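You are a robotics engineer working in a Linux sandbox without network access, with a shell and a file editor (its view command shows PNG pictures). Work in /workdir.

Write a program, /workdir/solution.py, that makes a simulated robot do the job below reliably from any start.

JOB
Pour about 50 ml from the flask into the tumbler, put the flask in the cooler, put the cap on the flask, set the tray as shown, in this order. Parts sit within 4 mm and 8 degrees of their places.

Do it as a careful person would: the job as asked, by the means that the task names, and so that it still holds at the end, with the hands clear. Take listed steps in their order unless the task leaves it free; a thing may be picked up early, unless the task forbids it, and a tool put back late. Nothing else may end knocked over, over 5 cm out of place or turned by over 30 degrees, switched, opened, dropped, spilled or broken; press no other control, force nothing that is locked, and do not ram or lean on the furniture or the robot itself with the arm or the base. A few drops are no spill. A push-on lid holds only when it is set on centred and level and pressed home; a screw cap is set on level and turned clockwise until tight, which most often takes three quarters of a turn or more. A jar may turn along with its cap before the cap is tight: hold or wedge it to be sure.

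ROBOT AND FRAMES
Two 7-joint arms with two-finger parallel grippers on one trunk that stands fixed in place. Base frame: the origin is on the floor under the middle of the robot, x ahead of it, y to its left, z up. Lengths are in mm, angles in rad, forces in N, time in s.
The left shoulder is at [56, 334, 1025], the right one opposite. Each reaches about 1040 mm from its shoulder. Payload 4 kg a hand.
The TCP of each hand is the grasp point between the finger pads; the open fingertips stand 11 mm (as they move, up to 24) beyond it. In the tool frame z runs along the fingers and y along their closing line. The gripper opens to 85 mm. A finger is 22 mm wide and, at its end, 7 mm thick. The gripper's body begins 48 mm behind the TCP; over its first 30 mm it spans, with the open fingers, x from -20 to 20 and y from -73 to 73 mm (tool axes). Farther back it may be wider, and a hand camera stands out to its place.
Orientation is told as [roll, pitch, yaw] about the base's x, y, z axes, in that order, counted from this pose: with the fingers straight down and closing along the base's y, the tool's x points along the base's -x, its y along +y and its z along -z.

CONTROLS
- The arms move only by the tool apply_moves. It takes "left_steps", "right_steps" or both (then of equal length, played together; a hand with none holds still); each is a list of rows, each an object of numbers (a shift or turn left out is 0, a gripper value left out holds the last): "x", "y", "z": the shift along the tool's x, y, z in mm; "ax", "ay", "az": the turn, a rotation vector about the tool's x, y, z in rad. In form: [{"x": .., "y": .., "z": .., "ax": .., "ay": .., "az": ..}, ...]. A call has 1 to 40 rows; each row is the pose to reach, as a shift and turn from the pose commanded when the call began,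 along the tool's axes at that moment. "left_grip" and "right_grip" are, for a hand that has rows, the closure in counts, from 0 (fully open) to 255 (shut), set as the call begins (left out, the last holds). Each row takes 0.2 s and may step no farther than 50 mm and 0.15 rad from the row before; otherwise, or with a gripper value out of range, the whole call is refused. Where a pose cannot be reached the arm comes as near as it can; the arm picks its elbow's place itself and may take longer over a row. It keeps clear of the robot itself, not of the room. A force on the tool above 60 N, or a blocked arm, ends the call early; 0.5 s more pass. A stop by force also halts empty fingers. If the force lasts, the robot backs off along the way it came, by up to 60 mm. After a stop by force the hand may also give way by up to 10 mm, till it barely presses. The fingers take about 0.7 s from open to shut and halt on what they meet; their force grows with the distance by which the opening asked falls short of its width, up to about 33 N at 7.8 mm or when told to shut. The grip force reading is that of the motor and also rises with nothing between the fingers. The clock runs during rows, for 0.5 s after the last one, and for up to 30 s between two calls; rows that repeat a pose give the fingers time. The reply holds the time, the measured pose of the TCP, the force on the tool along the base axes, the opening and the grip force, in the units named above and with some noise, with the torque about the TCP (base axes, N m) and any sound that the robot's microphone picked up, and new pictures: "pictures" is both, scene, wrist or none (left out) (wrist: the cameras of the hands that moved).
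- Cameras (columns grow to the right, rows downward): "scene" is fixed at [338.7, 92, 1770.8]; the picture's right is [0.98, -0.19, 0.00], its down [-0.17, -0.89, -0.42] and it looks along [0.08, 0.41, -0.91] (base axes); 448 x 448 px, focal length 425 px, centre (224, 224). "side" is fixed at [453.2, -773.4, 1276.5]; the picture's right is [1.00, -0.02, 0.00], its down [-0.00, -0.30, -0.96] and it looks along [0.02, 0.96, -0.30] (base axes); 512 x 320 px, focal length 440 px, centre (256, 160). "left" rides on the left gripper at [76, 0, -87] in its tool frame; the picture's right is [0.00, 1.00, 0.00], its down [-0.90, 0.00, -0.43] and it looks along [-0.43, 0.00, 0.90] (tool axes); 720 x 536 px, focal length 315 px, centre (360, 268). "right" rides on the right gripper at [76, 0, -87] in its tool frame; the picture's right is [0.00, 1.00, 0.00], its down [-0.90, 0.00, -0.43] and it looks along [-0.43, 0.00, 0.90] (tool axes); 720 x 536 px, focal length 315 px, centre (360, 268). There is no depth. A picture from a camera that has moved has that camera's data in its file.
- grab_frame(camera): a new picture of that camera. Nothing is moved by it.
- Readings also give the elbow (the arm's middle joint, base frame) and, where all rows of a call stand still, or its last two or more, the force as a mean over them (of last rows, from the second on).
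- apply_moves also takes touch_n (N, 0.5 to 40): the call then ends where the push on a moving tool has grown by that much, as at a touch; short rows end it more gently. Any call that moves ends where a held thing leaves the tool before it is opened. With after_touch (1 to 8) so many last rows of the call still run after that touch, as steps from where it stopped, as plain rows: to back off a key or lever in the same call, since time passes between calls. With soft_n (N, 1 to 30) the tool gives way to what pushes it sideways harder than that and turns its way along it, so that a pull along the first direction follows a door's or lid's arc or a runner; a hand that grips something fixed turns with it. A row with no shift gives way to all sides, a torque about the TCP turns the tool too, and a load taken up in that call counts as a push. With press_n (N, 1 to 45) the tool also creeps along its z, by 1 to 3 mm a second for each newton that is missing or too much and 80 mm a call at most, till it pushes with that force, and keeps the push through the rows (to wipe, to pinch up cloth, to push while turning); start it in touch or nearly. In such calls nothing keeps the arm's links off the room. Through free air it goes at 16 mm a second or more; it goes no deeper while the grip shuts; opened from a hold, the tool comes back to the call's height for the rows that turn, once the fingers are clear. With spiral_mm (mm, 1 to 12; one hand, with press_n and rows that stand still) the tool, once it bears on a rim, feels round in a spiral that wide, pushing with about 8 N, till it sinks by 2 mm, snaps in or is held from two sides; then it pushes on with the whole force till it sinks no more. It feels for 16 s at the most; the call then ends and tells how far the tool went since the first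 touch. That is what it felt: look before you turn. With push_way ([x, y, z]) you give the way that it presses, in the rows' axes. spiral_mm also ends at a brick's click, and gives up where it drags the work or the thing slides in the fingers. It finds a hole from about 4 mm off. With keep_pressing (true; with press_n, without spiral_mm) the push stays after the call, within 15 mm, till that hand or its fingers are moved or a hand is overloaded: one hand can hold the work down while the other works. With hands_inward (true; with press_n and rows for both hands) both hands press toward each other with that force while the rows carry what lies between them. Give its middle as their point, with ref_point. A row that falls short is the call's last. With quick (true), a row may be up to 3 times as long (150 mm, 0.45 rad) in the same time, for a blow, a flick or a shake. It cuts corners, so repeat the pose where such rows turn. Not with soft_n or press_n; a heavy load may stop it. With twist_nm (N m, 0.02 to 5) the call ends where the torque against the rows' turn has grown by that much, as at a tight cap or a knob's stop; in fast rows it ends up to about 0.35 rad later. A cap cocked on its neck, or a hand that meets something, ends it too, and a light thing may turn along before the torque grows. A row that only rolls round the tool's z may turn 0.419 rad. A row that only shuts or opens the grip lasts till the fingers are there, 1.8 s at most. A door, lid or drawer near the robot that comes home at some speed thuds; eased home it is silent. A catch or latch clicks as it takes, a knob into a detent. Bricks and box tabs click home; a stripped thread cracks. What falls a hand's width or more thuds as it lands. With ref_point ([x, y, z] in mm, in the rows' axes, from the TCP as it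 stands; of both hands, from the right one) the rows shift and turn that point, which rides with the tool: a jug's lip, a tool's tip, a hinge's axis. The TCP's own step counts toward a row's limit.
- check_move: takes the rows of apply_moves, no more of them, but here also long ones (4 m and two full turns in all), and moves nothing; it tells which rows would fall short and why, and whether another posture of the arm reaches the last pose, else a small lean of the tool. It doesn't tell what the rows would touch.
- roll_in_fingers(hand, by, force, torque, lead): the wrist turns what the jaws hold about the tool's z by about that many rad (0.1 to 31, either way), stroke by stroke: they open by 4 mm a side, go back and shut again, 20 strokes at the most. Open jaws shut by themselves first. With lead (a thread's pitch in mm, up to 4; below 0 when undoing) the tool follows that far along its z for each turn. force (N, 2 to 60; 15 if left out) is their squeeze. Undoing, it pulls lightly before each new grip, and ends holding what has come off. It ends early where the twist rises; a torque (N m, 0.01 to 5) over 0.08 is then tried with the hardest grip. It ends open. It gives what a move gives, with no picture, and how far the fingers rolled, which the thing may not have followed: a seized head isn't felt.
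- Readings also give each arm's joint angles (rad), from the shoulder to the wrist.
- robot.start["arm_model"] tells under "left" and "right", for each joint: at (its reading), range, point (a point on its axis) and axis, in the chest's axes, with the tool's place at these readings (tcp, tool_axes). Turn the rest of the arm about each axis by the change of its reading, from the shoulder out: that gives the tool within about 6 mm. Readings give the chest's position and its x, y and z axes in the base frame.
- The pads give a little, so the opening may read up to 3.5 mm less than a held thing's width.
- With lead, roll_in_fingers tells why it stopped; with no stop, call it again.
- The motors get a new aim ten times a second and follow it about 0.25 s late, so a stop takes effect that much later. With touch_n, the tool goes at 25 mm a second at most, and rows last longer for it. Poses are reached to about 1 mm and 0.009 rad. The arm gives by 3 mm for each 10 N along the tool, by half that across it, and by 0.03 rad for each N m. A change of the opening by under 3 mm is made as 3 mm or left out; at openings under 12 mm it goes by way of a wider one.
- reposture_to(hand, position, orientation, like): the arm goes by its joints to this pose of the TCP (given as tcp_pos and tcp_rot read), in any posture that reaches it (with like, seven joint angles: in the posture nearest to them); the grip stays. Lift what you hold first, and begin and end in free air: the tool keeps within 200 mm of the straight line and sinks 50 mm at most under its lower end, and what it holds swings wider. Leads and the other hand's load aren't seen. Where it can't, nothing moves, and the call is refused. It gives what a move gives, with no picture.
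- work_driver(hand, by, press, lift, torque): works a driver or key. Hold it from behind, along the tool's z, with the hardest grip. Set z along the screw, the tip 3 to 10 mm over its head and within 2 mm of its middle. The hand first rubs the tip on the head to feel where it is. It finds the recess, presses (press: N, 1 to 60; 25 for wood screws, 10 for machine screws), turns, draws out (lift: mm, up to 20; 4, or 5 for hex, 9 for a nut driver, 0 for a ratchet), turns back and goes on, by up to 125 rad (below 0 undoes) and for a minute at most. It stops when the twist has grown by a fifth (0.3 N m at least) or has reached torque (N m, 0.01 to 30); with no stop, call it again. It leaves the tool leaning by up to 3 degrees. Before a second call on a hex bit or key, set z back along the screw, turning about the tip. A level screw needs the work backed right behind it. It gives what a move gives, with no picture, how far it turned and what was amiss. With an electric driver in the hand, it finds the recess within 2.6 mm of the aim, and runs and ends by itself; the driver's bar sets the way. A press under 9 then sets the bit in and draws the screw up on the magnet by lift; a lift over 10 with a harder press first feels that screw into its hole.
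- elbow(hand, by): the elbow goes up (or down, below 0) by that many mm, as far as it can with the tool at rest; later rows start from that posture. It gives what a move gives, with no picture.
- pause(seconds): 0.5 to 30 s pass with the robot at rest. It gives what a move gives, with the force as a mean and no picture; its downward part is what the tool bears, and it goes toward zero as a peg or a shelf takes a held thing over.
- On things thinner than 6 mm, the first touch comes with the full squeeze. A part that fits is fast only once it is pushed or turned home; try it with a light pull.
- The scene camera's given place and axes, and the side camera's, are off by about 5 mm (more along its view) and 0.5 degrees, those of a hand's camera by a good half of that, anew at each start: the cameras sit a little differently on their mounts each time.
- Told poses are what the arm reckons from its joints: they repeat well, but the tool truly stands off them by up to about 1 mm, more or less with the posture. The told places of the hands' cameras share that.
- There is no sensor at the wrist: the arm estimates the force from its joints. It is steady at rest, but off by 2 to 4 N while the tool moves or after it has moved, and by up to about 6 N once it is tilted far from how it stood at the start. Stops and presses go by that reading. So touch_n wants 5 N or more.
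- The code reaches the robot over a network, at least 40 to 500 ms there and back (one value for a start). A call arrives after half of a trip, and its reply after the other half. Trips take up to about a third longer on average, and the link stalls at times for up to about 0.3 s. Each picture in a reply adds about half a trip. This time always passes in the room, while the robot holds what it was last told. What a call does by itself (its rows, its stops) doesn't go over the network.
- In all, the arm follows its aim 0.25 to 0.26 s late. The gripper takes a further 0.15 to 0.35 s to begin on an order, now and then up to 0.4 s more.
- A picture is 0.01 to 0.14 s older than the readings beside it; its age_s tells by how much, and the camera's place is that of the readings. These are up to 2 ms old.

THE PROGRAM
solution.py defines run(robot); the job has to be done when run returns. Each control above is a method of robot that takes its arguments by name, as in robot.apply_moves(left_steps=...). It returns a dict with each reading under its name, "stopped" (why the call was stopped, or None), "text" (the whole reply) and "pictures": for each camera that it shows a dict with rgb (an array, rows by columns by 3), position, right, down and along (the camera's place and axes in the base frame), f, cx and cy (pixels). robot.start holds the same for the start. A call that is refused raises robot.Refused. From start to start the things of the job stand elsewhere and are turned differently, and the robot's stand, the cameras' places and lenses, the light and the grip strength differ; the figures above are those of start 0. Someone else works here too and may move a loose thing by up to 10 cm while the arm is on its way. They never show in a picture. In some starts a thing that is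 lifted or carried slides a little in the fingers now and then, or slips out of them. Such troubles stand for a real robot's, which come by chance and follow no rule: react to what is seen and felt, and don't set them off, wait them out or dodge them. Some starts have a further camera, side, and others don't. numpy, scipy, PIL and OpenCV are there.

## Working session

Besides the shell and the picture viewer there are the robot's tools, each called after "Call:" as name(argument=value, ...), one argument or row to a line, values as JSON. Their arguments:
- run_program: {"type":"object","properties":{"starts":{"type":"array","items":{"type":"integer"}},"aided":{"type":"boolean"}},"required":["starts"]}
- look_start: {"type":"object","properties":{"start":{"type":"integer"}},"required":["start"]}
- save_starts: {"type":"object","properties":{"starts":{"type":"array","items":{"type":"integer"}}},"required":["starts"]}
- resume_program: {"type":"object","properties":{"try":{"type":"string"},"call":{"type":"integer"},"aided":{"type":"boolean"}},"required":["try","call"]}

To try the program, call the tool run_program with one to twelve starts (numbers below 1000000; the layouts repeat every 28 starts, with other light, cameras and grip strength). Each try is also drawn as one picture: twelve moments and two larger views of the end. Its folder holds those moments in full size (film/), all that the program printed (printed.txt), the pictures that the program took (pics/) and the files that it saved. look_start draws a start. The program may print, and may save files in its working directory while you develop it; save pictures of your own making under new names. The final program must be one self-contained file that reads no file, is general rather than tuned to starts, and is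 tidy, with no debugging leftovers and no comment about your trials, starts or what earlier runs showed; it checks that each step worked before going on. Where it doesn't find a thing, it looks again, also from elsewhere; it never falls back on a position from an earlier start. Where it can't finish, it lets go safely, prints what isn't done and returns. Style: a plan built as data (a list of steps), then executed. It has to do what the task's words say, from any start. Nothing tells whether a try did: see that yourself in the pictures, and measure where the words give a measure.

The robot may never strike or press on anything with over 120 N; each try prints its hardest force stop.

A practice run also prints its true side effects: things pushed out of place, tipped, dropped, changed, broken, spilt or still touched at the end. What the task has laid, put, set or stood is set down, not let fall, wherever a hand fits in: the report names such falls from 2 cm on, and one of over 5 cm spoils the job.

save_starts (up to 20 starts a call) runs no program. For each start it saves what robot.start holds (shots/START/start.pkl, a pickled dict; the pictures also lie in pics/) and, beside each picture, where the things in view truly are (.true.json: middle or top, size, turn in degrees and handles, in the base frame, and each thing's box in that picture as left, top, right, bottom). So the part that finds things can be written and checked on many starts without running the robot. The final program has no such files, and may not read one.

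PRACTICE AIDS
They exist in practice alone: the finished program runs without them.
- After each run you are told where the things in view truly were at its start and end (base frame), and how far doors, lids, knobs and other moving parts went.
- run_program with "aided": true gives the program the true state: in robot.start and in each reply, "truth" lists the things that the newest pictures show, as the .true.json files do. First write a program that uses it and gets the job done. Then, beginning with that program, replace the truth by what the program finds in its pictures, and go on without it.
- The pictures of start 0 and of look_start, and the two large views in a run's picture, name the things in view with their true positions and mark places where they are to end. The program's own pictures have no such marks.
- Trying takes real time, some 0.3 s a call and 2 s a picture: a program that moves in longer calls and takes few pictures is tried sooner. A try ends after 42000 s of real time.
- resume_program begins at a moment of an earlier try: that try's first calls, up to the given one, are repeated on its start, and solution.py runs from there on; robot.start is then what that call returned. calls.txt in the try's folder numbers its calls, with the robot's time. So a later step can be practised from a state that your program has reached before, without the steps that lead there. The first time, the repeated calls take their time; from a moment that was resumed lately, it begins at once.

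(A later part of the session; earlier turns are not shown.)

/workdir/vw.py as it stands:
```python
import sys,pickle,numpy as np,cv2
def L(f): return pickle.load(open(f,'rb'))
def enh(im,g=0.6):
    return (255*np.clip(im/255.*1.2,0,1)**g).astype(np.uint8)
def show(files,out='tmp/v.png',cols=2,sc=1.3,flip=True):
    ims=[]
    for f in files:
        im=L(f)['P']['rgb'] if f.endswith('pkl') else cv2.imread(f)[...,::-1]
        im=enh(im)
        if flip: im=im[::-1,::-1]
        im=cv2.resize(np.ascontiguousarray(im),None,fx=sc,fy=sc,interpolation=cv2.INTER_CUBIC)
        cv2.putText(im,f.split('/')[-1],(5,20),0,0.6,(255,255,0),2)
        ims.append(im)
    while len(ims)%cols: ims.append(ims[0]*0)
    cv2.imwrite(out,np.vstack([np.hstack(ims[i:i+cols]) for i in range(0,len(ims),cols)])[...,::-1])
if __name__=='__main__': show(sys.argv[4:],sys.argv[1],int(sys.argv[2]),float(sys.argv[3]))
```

View /workdir/tmp/v.png

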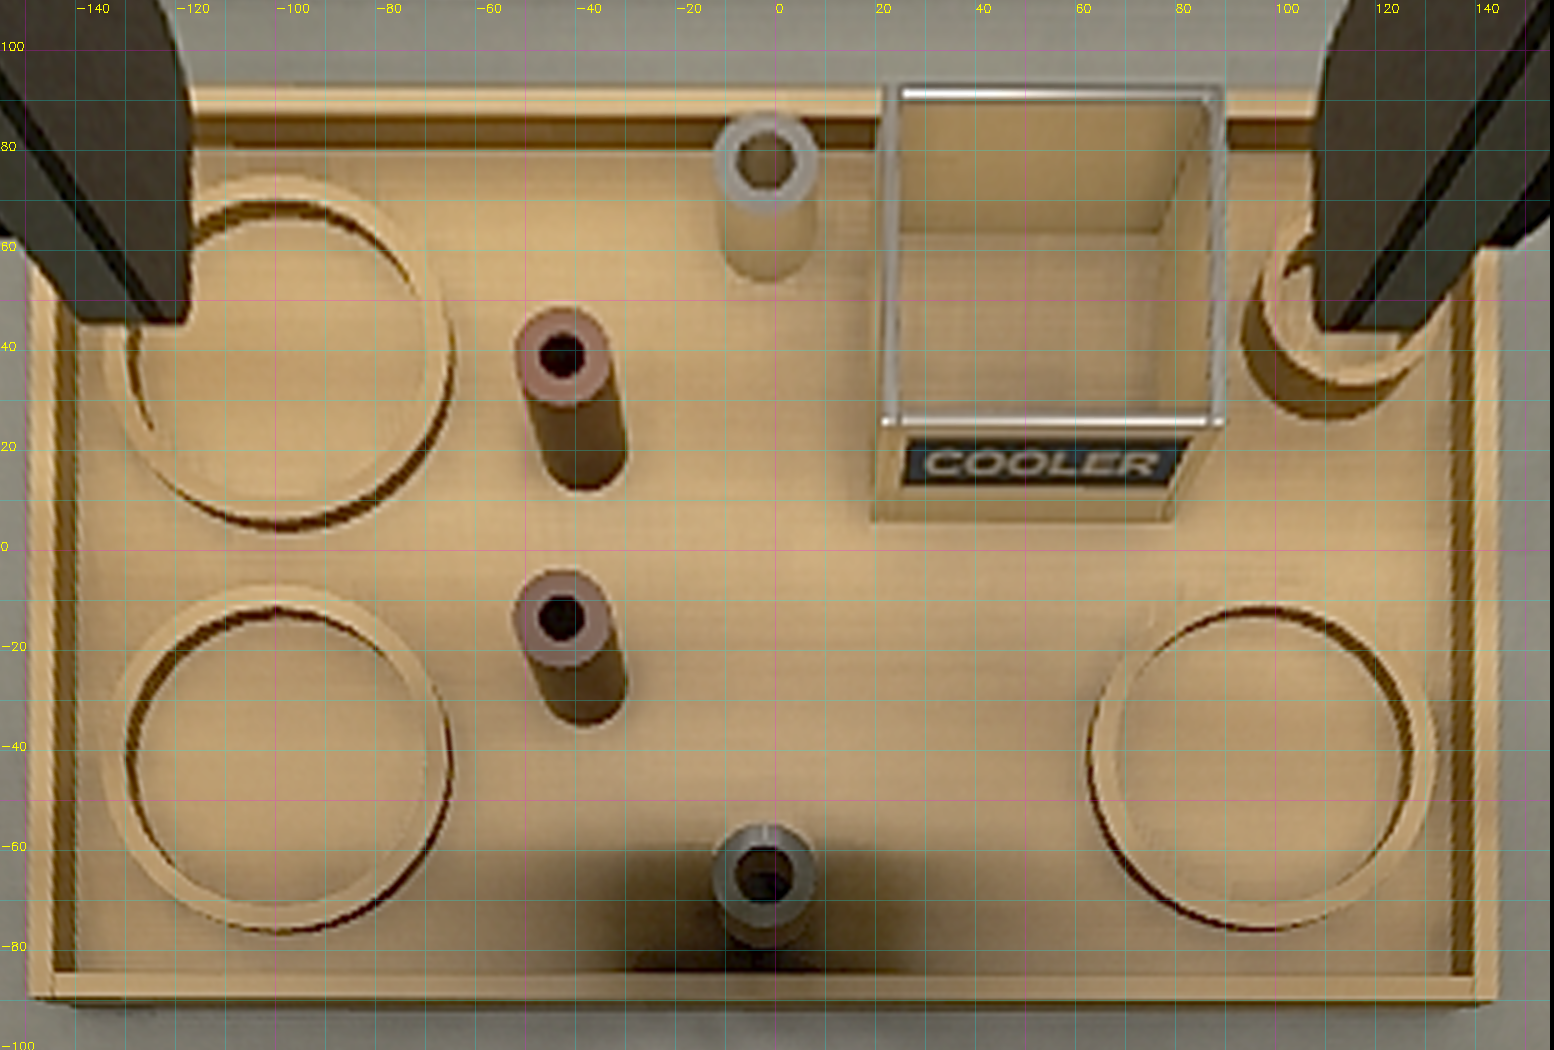

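View /workdir/tmp/v2.png

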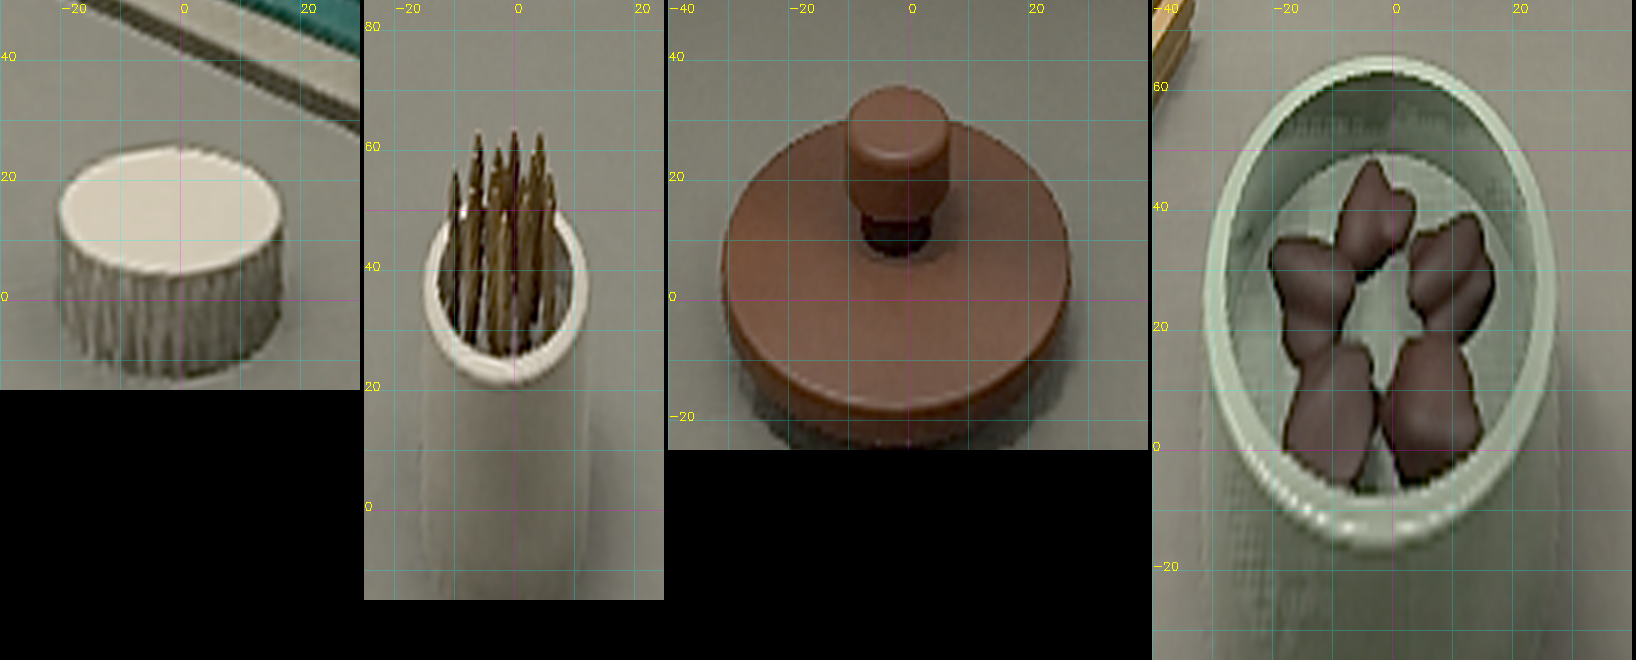

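View /workdir/tmp/v3.png

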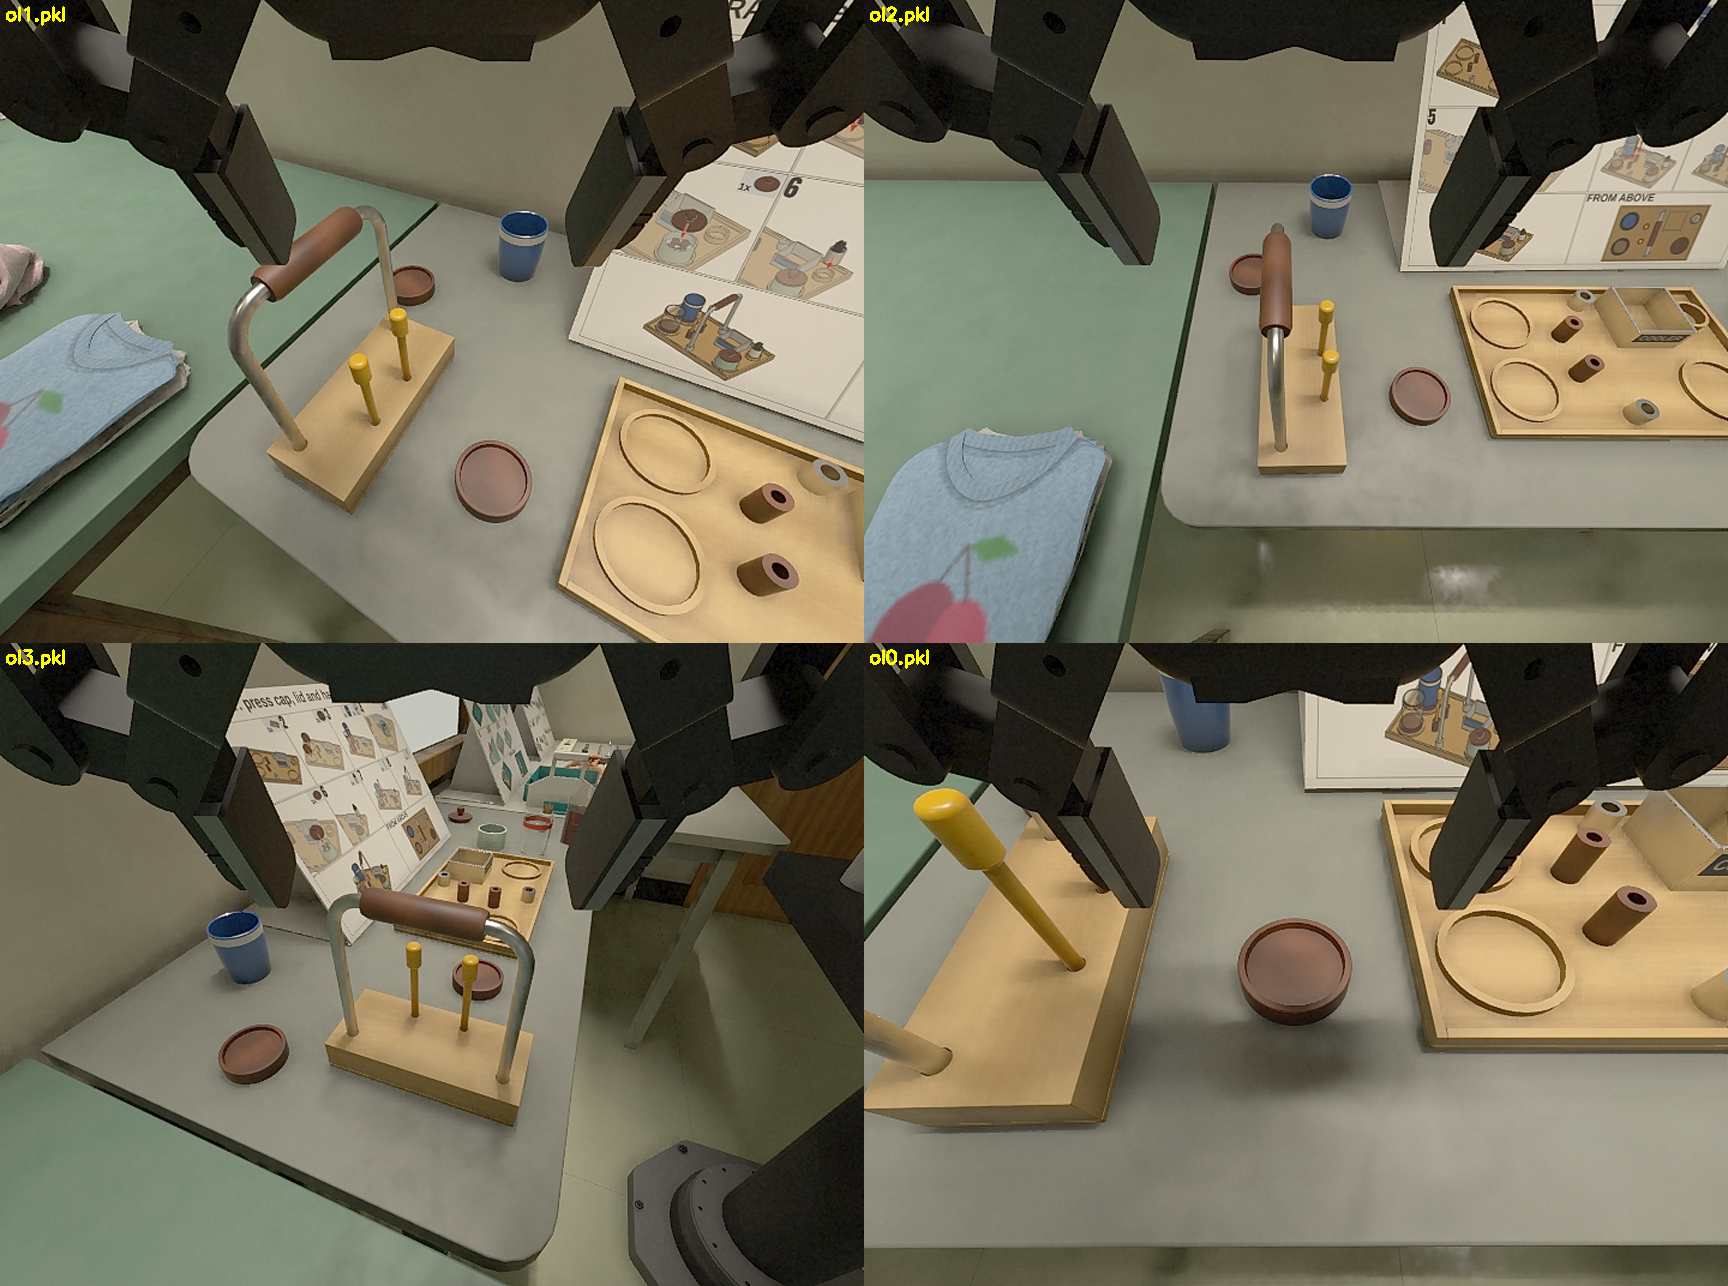

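```bash
mkdir -p /workdir/src; cd /workdir; cat > src/a_geom.py <<'E'
import itertools

import cv2
import numpy as np
from scipy.spatial.transform import Rotation

# ---------------------------------------------------------------- geometry

TABLE = 740.0
UP = np.array([0.0, 0.0, 1.0])


def unit(v):
    return v / (np.linalg.norm(v, axis=-1, keepdims=True) + 1e-12)


def wrap(angle):
    return (angle + np.pi) % (2 * np.pi) - np.pi


def frame(pos=(0, 0, 0), rot=(0, 0, 0)):
    """A 4 x 4 pose from a position and a rotation vector or matrix."""
    pose = np.eye(4)
    rot = np.asarray(rot, float)
    pose[:3, :3] = rot if rot.ndim == 2 else cv2.Rodrigues(rot)[0]
    pose[:3, 3] = pos
    return pose


def upright(x, y, z, yaw=0.0):
    return frame((x, y, z), (0, 0, yaw))


def inverse(pose):
    return frame(-pose[:3, :3].T @ pose[:3, 3], pose[:3, :3].T)


def apply(pose, points):
    return np.asarray(points, float) @ pose[:3, :3].T + pose[:3, 3]


def unapply(pose, points):
    return (np.asarray(points, float) - pose[:3, 3]) @ pose[:3, :3]


def shifted(pose, by):
    return frame(by) @ pose


def raised(pose, height):
    return shifted(pose, UP * height)


def turned(pose, rotvec, pivot):
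    return frame(pivot, rotvec) @ frame(-np.asarray(pivot)) @ pose


def rotvec_of(matrix):
    return Rotation.from_matrix(matrix[:3, :3]).as_rotvec()


def yaw_of(pose):
    return np.arctan2(pose[1, 0], pose[0, 0])


def tilt_of(pose):
    return np.arccos(np.clip(pose[2, 2], -1, 1))


def gap(a, b):
    return np.linalg.norm(a[:3, 3] - b[:3, 3])


class Prism:
    """A rounded rectangle (half sides `half`, corner radius `r`) drawn out from z0 to z1.

    With no sides it is a cylinder or cone, with no radius a box, with a `wall` hollow.
    `edges` names the lines that show in a picture: t top, i inner top, f inner foot,
    b bottom, s sides. In capitals they show only where a dark wall meets a bright level face.
    """

    def __init__(self, z0, z1, r=0.0, r_top=None, half=(0, 0), wall=None, at=(0, 0), rot=(0, 0, 0),
                 lift=0.0, edges="tbs", clear=False):
        self.z0, self.z1, self.r = z0, z1, r
        self.slope = 0.0 if r_top is None else (r_top - r) / (z1 - z0)
        self.half = np.array(half, float)
        self.wall, self.edges, self.clear = wall, edges, clear
        self.pose = frame((*at, lift), rot)
        self.middle = apply(self.pose, (0, 0, (z0 + z1) / 2))
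        self.reach = np.hypot(np.hypot(*half) + max(r, r_top or 0), (z1 - z0) / 2)
        self.core, self.normal = self._contour()

    def _contour(self):
        core, normal = [], []
        signs = np.array([(1, 1), (-1, 1), (-1, -1), (1, -1), (1, 1)])
        for k in range(4):
            a, b = signs[k] * self.half, signs[k + 1] * self.half
            count = int(np.ceil(self.r ** 0.5 * 2.5))
            for t in (np.arange(count) + 0.5) / max(count, 1):
                core.append(a)
                normal.append((k + t) * np.pi / 2)
            count = int(np.linalg.norm(b - a) ** 0.7 * 0.9)
            for t in (np.arange(count) + 0.5) / max(count, 1):
                core.append(a + t * (b - a))
                normal.append((k + 1) * np.pi / 2)
        normal = np.array(normal)
        return np.c_[core, np.zeros(len(core))], np.c_[np.cos(normal), np.sin(normal), 0 * normal]

    def radius(self, z):
        return self.r + self.slope * (z - self.z0)

    def ring(self, z, inset=0.0):
        return self.core + self.normal * (self.radius(z) - inset) + UP * z

    def _outside(self, p):
        qx, qy = np.abs(p[..., 0]) - self.half[0], np.abs(p[..., 1]) - self.half[1]
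        flat = np.hypot(np.maximum(qx, 0), np.maximum(qy, 0)) + np.minimum(np.maximum(qx, qy), 0)
        return flat - self.radius(np.clip(p[..., 2], self.z0, self.z1))

    def distance(self, points):
        """Signed distance of points (in the owner's frame) from the solid."""
        p = unapply(self.pose, points)
        side = self._outside(p)
        if self.wall:
            side = np.maximum(side, -side - self.wall)
        end = np.maximum(self.z0 - p[..., 2], p[..., 2] - self.z1)
        return np.hypot(np.maximum(side, 0), np.maximum(end, 0)) + np.minimum(np.maximum(side, end), 0)

    def hides(self, points, eye, margin):
        """Which points the solid, grown by margin, hides from the eye."""
        p = unapply(self.pose, points)
        d = unapply(self.pose, eye) - p
        dz = np.where(np.abs(d[:, 2]) < 1e-6, 1e-6, d[:, 2])
        ta, tb = (self.z0 - margin - p[:, 2]) / dz, (self.z1 + margin - p[:, 2]) / dz
        t0, t1 = np.maximum(np.minimum(ta, tb), 0), np.minimum(np.maximum(ta, tb), 1)
        flat = np.hypot(d[:, 0], d[:, 1]) + 1e-9
        nearest = -(p[:, 0] * d[:, 0] + p[:, 1] * d[:, 1]) / flat ** 2
        span = (np.hypot(*self.half) + margin + 1) / flat
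        lo, hi = np.clip(nearest - span, t0, t1), np.clip(nearest + span, t0, t1)
        t = np.c_[t0, t1, lo[:, None] + (hi - lo)[:, None] * np.linspace(0, 1, 9 if self.half.any() else 3)]
        side = self._outside(p[:, None] + t[..., None] * d[:, None])
        hit = (t1 > t0) & (side.min(1) < margin)
        return hit & (side.max(1) > -self.wall - margin) if self.wall else hit

    def lines(self, eye):
        """Rows of (point, tangent, way to the brighter side or 0) on the lines seen from the eye."""
        eye = unapply(self.pose, eye)
        along = np.cross(UP, self.normal)
        out = []
        for code in self.edges.replace("s", ""):
            inner, top = code in "iIfF", code in "tTiI"
            p = self.ring(self.z1 if top else self.z0, self.wall if inner else 0)
            outward = -self.normal if inner else self.normal
            facing = ((outward - UP * self.slope) * unit(eye - p)).sum(1)
            if code.isupper():
                keep, bright = facing > 0.12, -outward if top else outward
            else:
                open_end = eye[2] > self.z1 if top else eye[2] < self.z0
                keep, bright = (facing > 0) | open_end | self.clear, 0 * p
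            out.append(np.c_[p, along, bright][keep])
        if "s" in self.edges:
            count = max(2, int((self.z1 - self.z0) ** 0.7))
            z = self.z0 + (np.arange(count) + 0.5) / count * (self.z1 - self.z0)
            for corner in {(sx * self.half[0], sy * self.half[1]) for sx in (1, -1) for sy in (1, -1)}:
                d = eye[:2] - corner
                cosine = self.radius(eye[2]) / np.linalg.norm(d)
                for sign in (1, -1) if abs(cosine) < 0.98 else ():
                    angle = np.arctan2(d[1], d[0]) + sign * np.arccos(cosine)
                    n = np.array([np.cos(angle), np.sin(angle), 0])
                    if (n[:2] * corner >= 0).all():
                        p = np.array([*corner, 0]) + n * self.radius(z)[:, None] + UP * z[:, None]
                        out.append(np.c_[p, 0 * p + unit(UP + n * self.slope), 0 * p])
        rows = np.vstack(out + [np.zeros((0, 9))])
        rot = self.pose[:3, :3].T
        return np.c_[apply(self.pose, rows[:, :3]), rows[:, 3:6] @ rot, rows[:, 6:] @ rot]

    def skin(self, spacing):
        """Points spread over the outer wall."""
        ring = np.arange(0, len(self.core), max(1, int(spacing / 3)))
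        heights = np.linspace(self.z0, self.z1, int((self.z1 - self.z0) / spacing) + 2)
        return apply(self.pose, np.vstack([self.ring(z)[ring] for z in heights]))


class Body:
    """A rigid thing made of prisms, and where it is."""

    def __init__(self, kind, parts, pose):
        self.kind, self.parts, self.pose = kind, parts, pose

    @property
    def pos(self):
        return self.pose[:3, 3]

    def at(self, pose):
        return Body(self.kind, self.parts, pose)

    def distance(self, points, within=30.0):
        """Distance of each point from the body, capped at `within`."""
        p = unapply(self.pose, points)
        out = np.full(p.shape[:-1], within)
        for part in self.parts:
            near = ((p - part.middle) ** 2).sum(-1) < (part.reach + within) ** 2
            if near.any():
                out[near] = np.minimum(out[near], part.distance(p[near]))
        return out

    def hides(self, points, eye, margin):
        p, eye = unapply(self.pose, points), unapply(self.pose, eye)
        ray = unit(p - eye)
        hidden = np.zeros(len(p), bool)
        for part in self.parts:
            to = part.middle - eye
            near = (to @ to - (ray @ to) ** 2 < (part.reach + 3) ** 2) & ~hidden
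            if not part.clear and near.any():
                hidden[near] = part.hides(p[near], eye, margin)
        return hidden

    def lines(self, eye, others=()):
        """The body's lines in the base frame, without what it or the others hide."""
        local_eye = unapply(self.pose, eye)
        rows = np.vstack([part.lines(local_eye) for part in self.parts])
        rot = self.pose[:3, :3].T
        rows = np.c_[apply(self.pose, rows[:, :3]), rows[:, 3:6] @ rot, rows[:, 6:] @ rot]
        rows = rows[~self.hides(rows[:, :3], eye, -0.25)]
        for other in others:
            rows = rows[~other.hides(rows[:, :3], eye, 1.5)]
        return rows

    def skin(self, spacing=9.0):
        return np.vstack([part.skin(spacing) for part in self.parts])
E
cat > src/b_shapes.py <<'E'


# ---------------------------------------------------------------- the things and the hand

FLOOR = 8.0
SEATS = {"near saucer": (-98.0, -41.0), "far saucer": (-98.0, 41.0), "pot": (98.0, -41.0),
         "picks": (112.0, 48.0), "cooler": (52.0, 40.0), "near tube": (-37.0, -24.0),
         "far tube": (-37.0, 24.0), "handle": (0.0, 0.0)}
LEG = 69.0


def tray_parts():
    parts = [Prism(0, FLOOR, half=(145, 90), edges=""),
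             Prism(FLOOR, 16, half=(145, 90), wall=4.5, edges="tIF"),
             Prism(FLOOR, 40, half=(30, 30), wall=2, at=SEATS["cooler"], edges="t"),
             Prism(FLOOR, 20, 18, wall=3, at=SEATS["picks"], edges="TIFB")]
    parts += [Prism(FLOOR, 13, 34, wall=4, at=SEATS[seat], edges="TIFB")
              for seat in ("near saucer", "far saucer", "pot")]
    parts += [Prism(FLOOR, 38, 8.5, wall=4.5, at=SEATS[seat], edges="tisb") for seat in ("near tube", "far tube")]
    parts += [Prism(FLOOR, 26, 10, wall=4.7, at=(0, y), edges="ti") for y in (-LEG, LEG)]
    return parts


ACROSS = (np.pi / 2, 0, 0)
SHAPES = {
    "tray": tray_parts(),
    "saucer": [Prism(0, 12, 29, edges="bs"), Prism(12, 16, 29, wall=4, edges="tI")],
    "cup": [Prism(0, 68, 22, 26.7, edges="tbs")],
    "tumbler": [Prism(0, 56, 22, 26, edges="", clear=True), Prism(56, 64, 26.5, wall=0.3, edges="tb", clear=True),
                Prism(64, 68, 26.7, edges="", clear=True)],
    "pot": [Prism(0, 36, 29, wall=3, edges="tisb")],
    "lid": [Prism(0, 6, 25, edges=""), Prism(6, 11, 29), Prism(11, 19, 5.5, edges="s"), Prism(19, 30, 8, edges="ts")],
    "picks": [Prism(0, 40, 14, edges="tsb"), Prism(40, 58, 8, edges="")],
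    "cap": [Prism(0, 17, 18.5)],
    "stirrer": [Prism(0, 88, 3.5, edges="sb"), Prism(88, 108, 6.5)],
    "handle": [Prism(0, 140, 4.5, at=(0, y), edges="sb") for y in (-LEG, LEG)]
    + [Prism(-40, 40, 10.5, rot=ACROSS, lift=165)],
    "block": [Prism(0, 32, half=(38, 85))],
}


def make(kind, pose):
    return Body(kind, SHAPES[kind], pose)


def fingertip(opening):
    """How far the fingertips stand beyond the TCP."""
    return 11 + 57 * (np.sqrt(1 - (opening / 114 - 0.1045) ** 2) - 0.767)


def hand_parts(opening):
    tip, y = fingertip(opening), opening / 2
    parts = [Prism(-100, -47, half=(16, 42)), Prism(-230, -100, 39), Prism(-119, -82, half=(14, 19), at=(-41, 0))]
    for side in (1, -1):
        parts += [Prism(tip - 38, tip, half=(11, 3.5), at=(0, side * (y + 3.5))),
                  Prism(tip - 38, tip - 5, half=(11, 4), at=(0, side * (y + 11))),
                  Prism(tip - 50, tip - 34, half=(14, 15), at=(0, side * (y + 15)))]
        for outer, inner, half in ((y + 24, 56 + y * 0.25, (14, 7)), (y + 7, 13, (19.5, 7))):
            a, b = np.array([0, side * outer, tip - 44]), np.array([0, side * inner, -82 - y * 0.1])
            lean = np.arctan2(b[1] - a[1], a[2] - b[2])
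            parts.append(Prism(-np.linalg.norm(b - a), 0, half=half, at=a[:2], lift=a[2], rot=(lean, 0, 0)))
    return parts
E
cat > src/c_fit.py <<'E'


# ---------------------------------------------------------------- fitting shapes to pictures

def tool_pose(reading, hand):
    rot = Rotation.from_euler("xyz", reading[hand + "_tcp_rot"]).as_matrix() @ np.diag([-1.0, 1.0, -1.0])
    return frame(reading[hand + "_tcp_pos"], rot)


class View:
    """A picture with its camera; `mount` corrects the told camera pose."""

    def __init__(self, picture, mount, hand=None):
        self.rgb = np.asarray(picture["rgb"])
        self.smooth = cv2.GaussianBlur(np.sqrt(self.rgb.astype(np.float32) / 255), (0, 0), 0.7)
        axes = np.array([picture[k] for k in ("right", "down", "along")], float).T
        self.told = frame(picture["position"], Rotation.from_matrix(axes).as_matrix())
        self.mount, self.hand = mount, hand
        self.f, self.centre = picture["f"], np.array([picture["cx"], picture["cy"]]) - 0.5

    @property
    def pose(self):
        return self.told @ self.mount

    @property
    def eye(self):
        return self.pose[:3, 3]

    def project(self, points):
        p = unapply(self.pose, points)
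        return self.centre + self.f * p[..., :2] / np.maximum(p[..., 2:], 1e-3)

    def shows(self, pixels, border=3):
        return ((pixels > border) & (pixels < np.array(self.rgb.shape[1::-1]) - 1 - border)).all(-1)

    def sample(self, image, pixels):
        pixels = pixels.astype(np.float32)
        return cv2.remap(image, pixels[..., 0], pixels[..., 1], cv2.INTER_LINEAR, borderMode=cv2.BORDER_REPLICATE)


class Trace:
    """A body's lines in one view, with the strength of the picture's edges across them."""

    STEP = 0.5

    def __init__(self, view, body, others, reach, select=None):
        rows = body.lines(view.eye, list(others) + ([view.hand] if view.hand else []))
        if select:
            rows = rows[select(rows)]
        rows = rows[view.shows(view.project(rows[:, :3]))]
        self.view, self.points = view, rows[:, :3]
        self.pixels = view.project(self.points)
        along = unit(view.project(self.points + rows[:, 3:6] * 0.1) - self.pixels)
        self.normal = along[:, ::-1] * (1, -1)
        self.bright = np.sign(((view.project(self.points + rows[:, 6:] * 0.1) - self.pixels) * self.normal).sum(1))
        camera = view.pose
        p = unapply(camera, self.points)
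        slope = np.c_[self.normal, -(self.normal * p[:, :2]).sum(1) / p[:, 2]] * view.f / p[:, 2:]
        self.push = slope @ camera[:3, :3].T
        self.scale = view.f / p[:, 2]
        count = int(np.ceil(reach / self.STEP)) + 2
        self.offsets = np.arange(-count, count + 1) * self.STEP
        self.strength = np.zeros((len(rows), len(self.offsets)))
        if len(rows):
            line = self.pixels[:, None] + self.offsets[:, None] * self.normal[:, None]
            profile = sum(view.sample(view.smooth, line + along[:, None] * k) for k in (-1, 0, 1)) / 3
            change = np.gradient(profile, self.STEP, axis=1)
            light = change.mean(-1)
            strength = np.sqrt(light ** 2 + 4 * change.var(-1))
            self.strength = np.where(self.bright[:, None] * light < 0, 0, strength)

    def __len__(self):
        return len(self.points)

    def jacobian(self, pivot):
        """Pixels across each line for a shift of the body and for a turn about the pivot."""
        return np.c_[self.push, np.cross(self.points - pivot, self.push)]

    def match(self, spread):
        """Offset and weight of the likeliest edge across each point."""
        s = self.strength
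        peak = (s[:, 1:-1] >= s[:, :-2]) & (s[:, 1:-1] > s[:, 2:])
        merit = peak * np.minimum(s[:, 1:-1], 0.04) * np.exp(-0.5 * (self.offsets[1:-1] / spread) ** 2)
        best = merit.argmax(1) + 1
        a, b, c = (s[np.arange(len(s)), best + k] for k in (-1, 0, 1))
        offset = self.offsets[best] + self.STEP * np.clip(0.5 * (a - c) / (a - 2 * b + c - 1e-9), -1, 1)
        return offset, (merit.max(1) > 0) * np.clip((b - 0.004) / 0.012, 0, 1)


def solve_step(jacobian, offset, weight, sigma, so_far, spread):
    """A robust least-squares step, with each value drawn back to 0 as by its sigma."""
    prior = 1 / np.maximum(sigma, 1e-7) ** 2
    step = np.zeros(len(sigma))
    for _ in range(4):
        w = weight / (1 + ((offset - jacobian @ step) / (0.5 * spread)) ** 2) ** 2
        normal = (jacobian.T * w) @ jacobian + np.diag(prior)
        step = np.linalg.solve(normal, jacobian.T @ (w * offset) - prior * so_far)
    return step, normal
E
cat > dev.py <<'E'
import glob,pickle,os
exec(''.join(open(f).read() for f in sorted(glob.glob('/workdir/src/*.py'))),globals())
from vw import L,enh
def loadview(f,mounts):
    d=L(f); st=d['st']; P=d['P']
    h=min(('left','right'),key=lambda h:np.linalg.norm(np.array(st[h+'_tcp_pos'])-P['position']))
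    v=View(P,mounts[h],Body('hand',hand_parts(st[h+'_grip_width']),tool_pose(st,h))); v.name=f; v.side=h; v.truth=d.get('truth')
    return v
def overlay(v,bodies,others=(),sc=2,crop=None,match=None,flip=False):
    im=cv2.resize(enh(v.rgb),None,fx=sc,fy=sc,interpolation=cv2.INTER_CUBIC); allp=[]
    for b in bodies:
        if b.kind=='hand': px=v.project(b.lines(v.eye)[:,:3]); w=np.ones(len(px))
        else:
            t=Trace(v,b,[o for o in others if o is not b],3); px=t.pixels
            if not len(t): continue
            o,w=t.match(1.5); w=w*(np.abs(o)<1)
        allp.append(px)
        for p,k in zip(px,w):
            if np.abs(p).max()<5000: cv2.circle(im,tuple(np.round(((p+.5)*sc-.5)*16).astype(int).tolist()),14,(0,255,0) if k>.5 else (255,0,255),-1,cv2.LINE_AA,4)
    if crop and allp:
        p=np.vstack(allp); c=((p.min(0)+p.max(0))/2*sc).astype(int); im=cv2.getRectSubPix(im,(crop,crop) if np.isscalar(crop) else crop,tuple(map(float,c)))
    return im[::-1,::-1].copy() if flip else im
def grid(ims,cols,out='tmp/v.png'):
    h=max(i.shape[0] for i in ims); w=max(i.shape[1] for i in ims)
    ims=[np.pad(i,((0,h-i.shape[0]+2),(0,w-i.shape[1]+2),(0,0))) for i in ims]
    while len(ims)%cols: ims.append(ims[0]*0)
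    cv2.imwrite(out,np.vstack([np.hstack(ims[i:i+cols]) for i in range(0,len(ims),cols)])[...,::-1])
np.set_printoptions(precision=2,suppress=True,linewidth=160)
E
cat > ba.py <<'E'
from dev import *
R='runs/004_start6/'
mounts={h:np.eye(4) for h in ('left','right')}
V=[loadview(f,mounts) for f in sorted(glob.glob(R+'t[rl]?.pkl'))+glob.glob('runs/003_start6/t?.pkl')]
tray=make('tray',upright(670,-45,740,-np.pi/2))
# joint: mounts(12) + tray(6) + per view(6 each)
tot=np.zeros(18+6*len(V)); sig=np.r_[[3,3,3,.006,.006,.006]*2,[3,3,.01,0,0,.02],[.3,.3,.3,.0005,.0005,.0005]*len(V)]
for spread in (6,5,4,3,2,1.5,1,1,1):
    Js,O,W=[],[],[]
    for i,v in enumerate(V):
        t=Trace(v,tray,[],2*spread); o,w=t.match(spread); J=np.zeros((len(t),len(tot)))
        Jc=-t.jacobian(v.eye); Rm=v.pose[:3,:3]; Jc=np.c_[Jc[:,:3]@Rm,Jc[:,3:]@Rm]
        k=0 if v.side=='left' else 6
        J[:,k:k+6]=Jc; J[:,12:18]=t.jacobian(tray.pos); J[:,18+6*i:24+6*i]=Jc
        Js.append(J);O.append(o);W.append(w)
    st,_=solve_step(np.vstack(Js),np.concatenate(O),np.concatenate(W),sig,tot,spread); tot+=st
    mounts['left'][:]=mounts['left']@frame(st[:3],st[3:6]); mounts['right'][:]=mounts['right']@frame(st[6:9],st[9:12])
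    tray.pose=shifted(turned(tray.pose,st[15:18],tray.pos),st[12:15])
    for i,v in enumerate(V): v.told=v.told@frame(st[18+6*i:21+6*i],st[21+6*i:24+6*i])
    o=np.concatenate(O);w=np.concatenate(W); print(spread,np.median(np.abs(o[w>.5])),(w>.5).mean())
s=np.array([1,1,1,57.3,57.3,57.3])
print(tot.reshape(-1,6)*s)
pickle.dump((mounts,tray.pose,{v.name:v.told for v in V}),open('tmp/ba.pkl','wb'))
grid([overlay(V[i],[tray,V[i].hand],sc=2.6,flip=True) for i in (5,)],1)
E
python3 ba.py
```

```text
6 1.4008299633860588 0.9998303215406804
5 0.4933712671045214 0.9999150743099787
4 0.4424261264503002 0.9999148791283623
3 0.4370497949421406 0.9999148138683023
2 0.4312773272395134 0.9991487912836228
1.5 0.42398980632424355 0.9959989784625862
1 0.4155189096927643 0.9827175208581644
1 0.4143453910946846 0.9820471369012167
1 0.41389839351177216 0.9818785094435937
[[-0.57  3.34  3.89  0.35 -0.08 -0.26]
 [-0.39 -0.5  -1.29 -0.19 -0.21 -0.2 ]
 [-0.66  0.47  0.   -0.    0.    0.09]
 [-0.06  0.16 -0.14 -0.01 -0.    0.  ]
 [-0.07 -0.18 -0.1   0.01 -0.   -0.  ]
 [-0.15  0.03  0.19  0.01 -0.01 -0.01]
 [ 0.28  0.02  0.09 -0.    0.01  0.  ]
 [ 0.05  0.09 -0.06 -0.   -0.    0.  ]
 [-0.03  0.01 -0.21  0.   -0.   -0.  ]
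 [ 0.11 -0.02 -0.08  0.01  0.01 -0.  ]
 [ 0.08 -0.06  0.05  0.01  0.01 -0.  ]
 [-0.2  -0.07 -0.28  0.   -0.01 -0.01]
 [ 0.12 -0.23  0.33  0.    0.01  0.01]
 [-0.17 -0.02  0.28 -0.   -0.01  0.01]
 [ 0.04  0.29 -0.04 -0.01 -0.   -0.01]]
```

View /workdir/tmp/v.png

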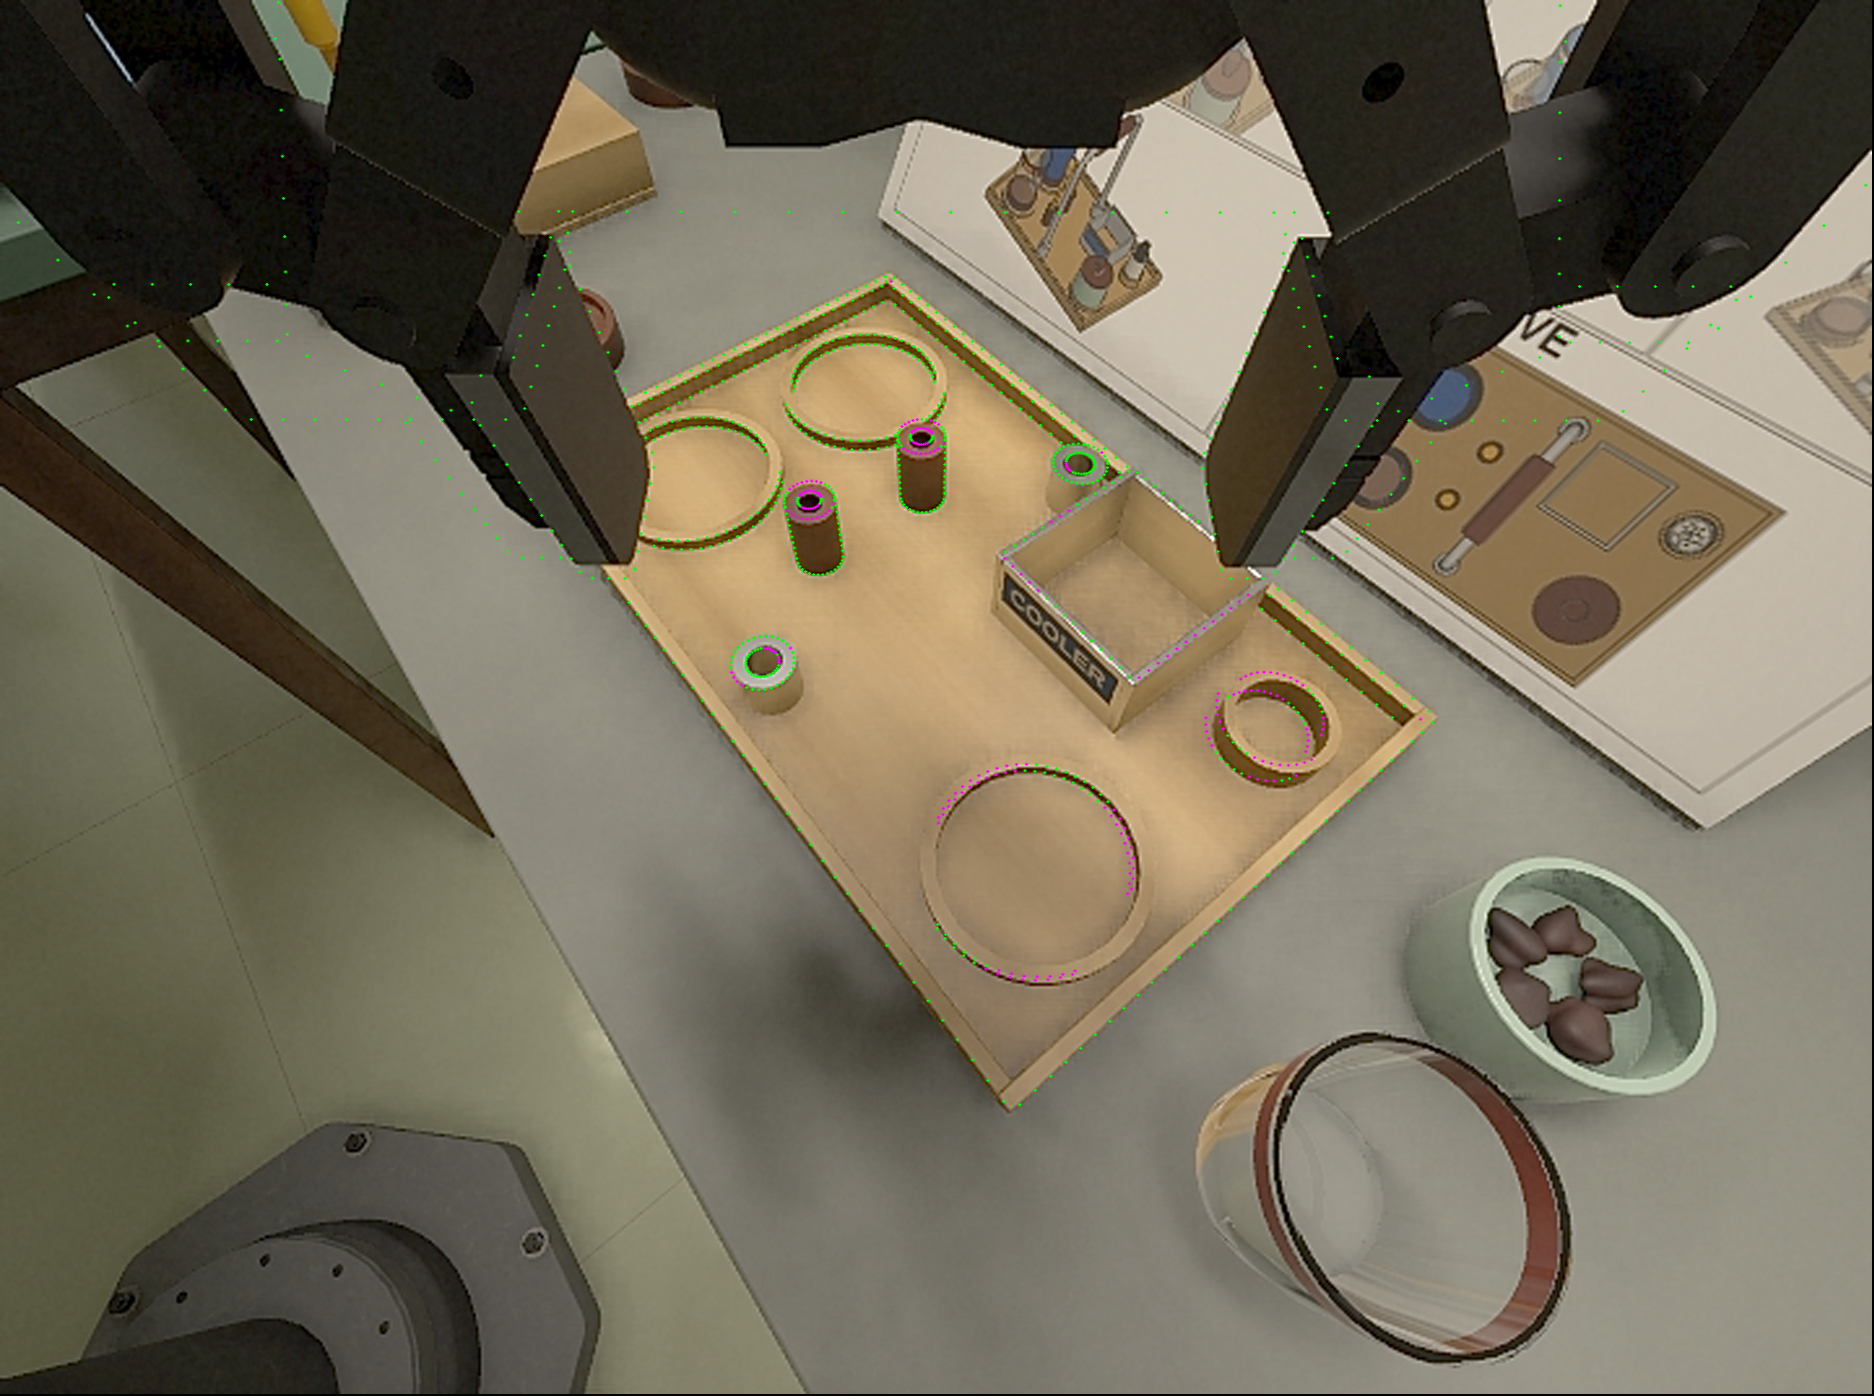

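```bash
cd /workdir; cat >> dev.py <<'E'
import copy
class Sub(Body):
    def __init__(s,body,i,code):
        p=copy.copy(body.parts[i]); p.edges=code; s.kind=body.kind; s.parts=[p]; s.pose=body.pose; s.full=body
    def hides(s,p,e,m): return s.full.hides(p,e,m)
def dimcols(t,sub):
    """columns: dx,dy,dr(bottom),dz,dr(top) in the part's frame"""
    part=sub.parts[0]; T=sub.pose@part.pose; p=unapply(T,t.points); push=t.push@T[:3,:3]
    q=np.maximum(np.abs(p[:,:2])-part.half+.0,0)*np.sign(p[:,:2])
    if part.r==0 or (part.wall and part.wall>part.r and part.edges in 'iIfF'):
        a=np.abs(p[:,:2])-part.half; q=(a>=a.max(1,keepdims=True))*np.sign(p[:,:2])
    n=unit(q); u=(p[:,2]-part.z0)/(part.z1-part.z0); r=(push[:,:2]*n).sum(1)
    return push[:,0],push[:,1],r,push[:,2],u
E
cat > ba2.py <<'E'
from dev import *
R='runs/004_start6/'
mounts,tp,told=pickle.load(open('tmp/ba.pkl','rb'))
V=[loadview(f,mounts) for f in sorted(glob.glob(R+'t[rl]?.pkl'))+glob.glob('runs/003_start6/t?.pkl')]
for v in V: v.told=told[v.name]
tray=make('tray',tp)
names=[];
def col(n):
    if n not in names: names.append(n)
    return names.index(n)
N0=18+6*len(V)+2
Js,O,W=[],[],[]
for i,v in enumerate(V):
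  for j,part in enumerate(tray.parts):
    for code in part.edges:
        sub=Sub(tray,j,code); t=Trace(v,sub,[],5)
        if not len(t): continue
        o,w=t.match(2); J=np.zeros((len(t),N0+130))
        Jc=-t.jacobian(v.eye); Rm=v.pose[:3,:3]; Jc=np.c_[Jc[:,:3]@Rm,Jc[:,3:]@Rm]
        k=0 if v.side=='left' else 6
        J[:,k:k+6]=Jc; J[:,12:18]=t.jacobian(tray.pos); J[:,18+6*i:24+6*i]=Jc
        d=(t.pixels-v.centre); J[:,N0-2]=(d*t.normal).sum(1); J[:,N0-1]=(d*t.normal).sum(1)*(d**2).sum(1)/315**2
        dx,dy,dr,dz,u=dimcols(t,sub); c=code.lower()
        if j>1: J[:,N0+col((j,'x'))]=dx; J[:,N0+col((j,'y'))]=dy
        J[:,N0+col((j,'ri' if c in 'if' else 'ro'))]=dr
        if c in 'ti': J[:,N0+col((j,'ztop'))]=dz
        if c in 'fb': J[:,N0+col((0,'floor'))]=dz
        J[:,N0+col((0,'bias'))]=t.bright
        Js.append(J);O.append(o);W.append(w)
J=np.vstack(Js)[:,:N0+len(names)];o=np.concatenate(O);w=np.concatenate(W)
sig=np.r_[[3,3,3,.006,.006,.006]*2,[3,3,.01,0,0,.02],[.3,.3,.3,.0005,.0005,.0005]*len(V),[.01,.01],[3]*len(names)]
st=np.zeros(len(sig))
for sp in (3,2,1.5,1,1): st+=solve_step(J,o-J@st,w,sig,st,sp)[0]
print('res',np.median(np.abs(o-J@st)))
print((st[:18].reshape(-1,6)*[1,1,1,57.3,57.3,57.3]),'f,k1 %.5f %.5f'%tuple(st[N0-2:N0]))
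for j,p in enumerate(tray.parts):
    base={'x':p.pose[0,3],'y':p.pose[1,3],'ro':p.r,'ri':p.r-(p.wall or 0),'ztop':p.z1,'floor':FLOOR,'bias':0}
    print(j,{n[1]:round(float(base[n[1]]+st[N0+k]),2) for k,n in enumerate(names) if n[0]==j})
E
python3 ba2.py
```

```text
res 0.10083428129232681
[[ 0.45 -0.94 -0.01 -0.21 -0.09 -0.07]
 [-0.61 -0.02 -0.14 -0.02  0.08 -0.01]
 [ 0.06 -0.06 -0.    0.    0.   -0.07]] f,k1 0.00094 -0.00005
0 {'bias': 0.04, 'floor': 8.44}
1 {'ro': -0.19, 'ztop': 16.87, 'ri': -5.0}
2 {'x': 52.05, 'y': 40.06, 'ro': 0.89, 'ztop': 39.95}
3 {'x': 114.95, 'y': 47.88, 'ro': 17.67, 'ztop': 19.98, 'ri': 14.27}
4 {'x': -97.93, 'y': -41.0, 'ro': 34.45, 'ztop': 13.07, 'ri': 29.9}
5 {'x': -97.92, 'y': 40.97, 'ro': 34.44, 'ztop': 12.98, 'ri': 29.88}
6 {'x': 99.95, 'y': -39.99, 'ro': 34.45, 'ztop': 13.03, 'ri': 29.86}
7 {'x': -36.95, 'y': -24.01, 'ro': 8.84, 'ztop': 36.17, 'ri': 3.93}
8 {'x': -36.96, 'y': 23.97, 'ro': 8.81, 'ztop': 36.11, 'ri': 3.85}
9 {'x': 0.01, 'y': -67.98, 'ro': 9.92, 'ztop': 26.18, 'ri': 5.51}
10 {'x': 0.01, 'y': 67.95, 'ro': 9.94, 'ztop': 26.14, 'ri': 5.42}
```

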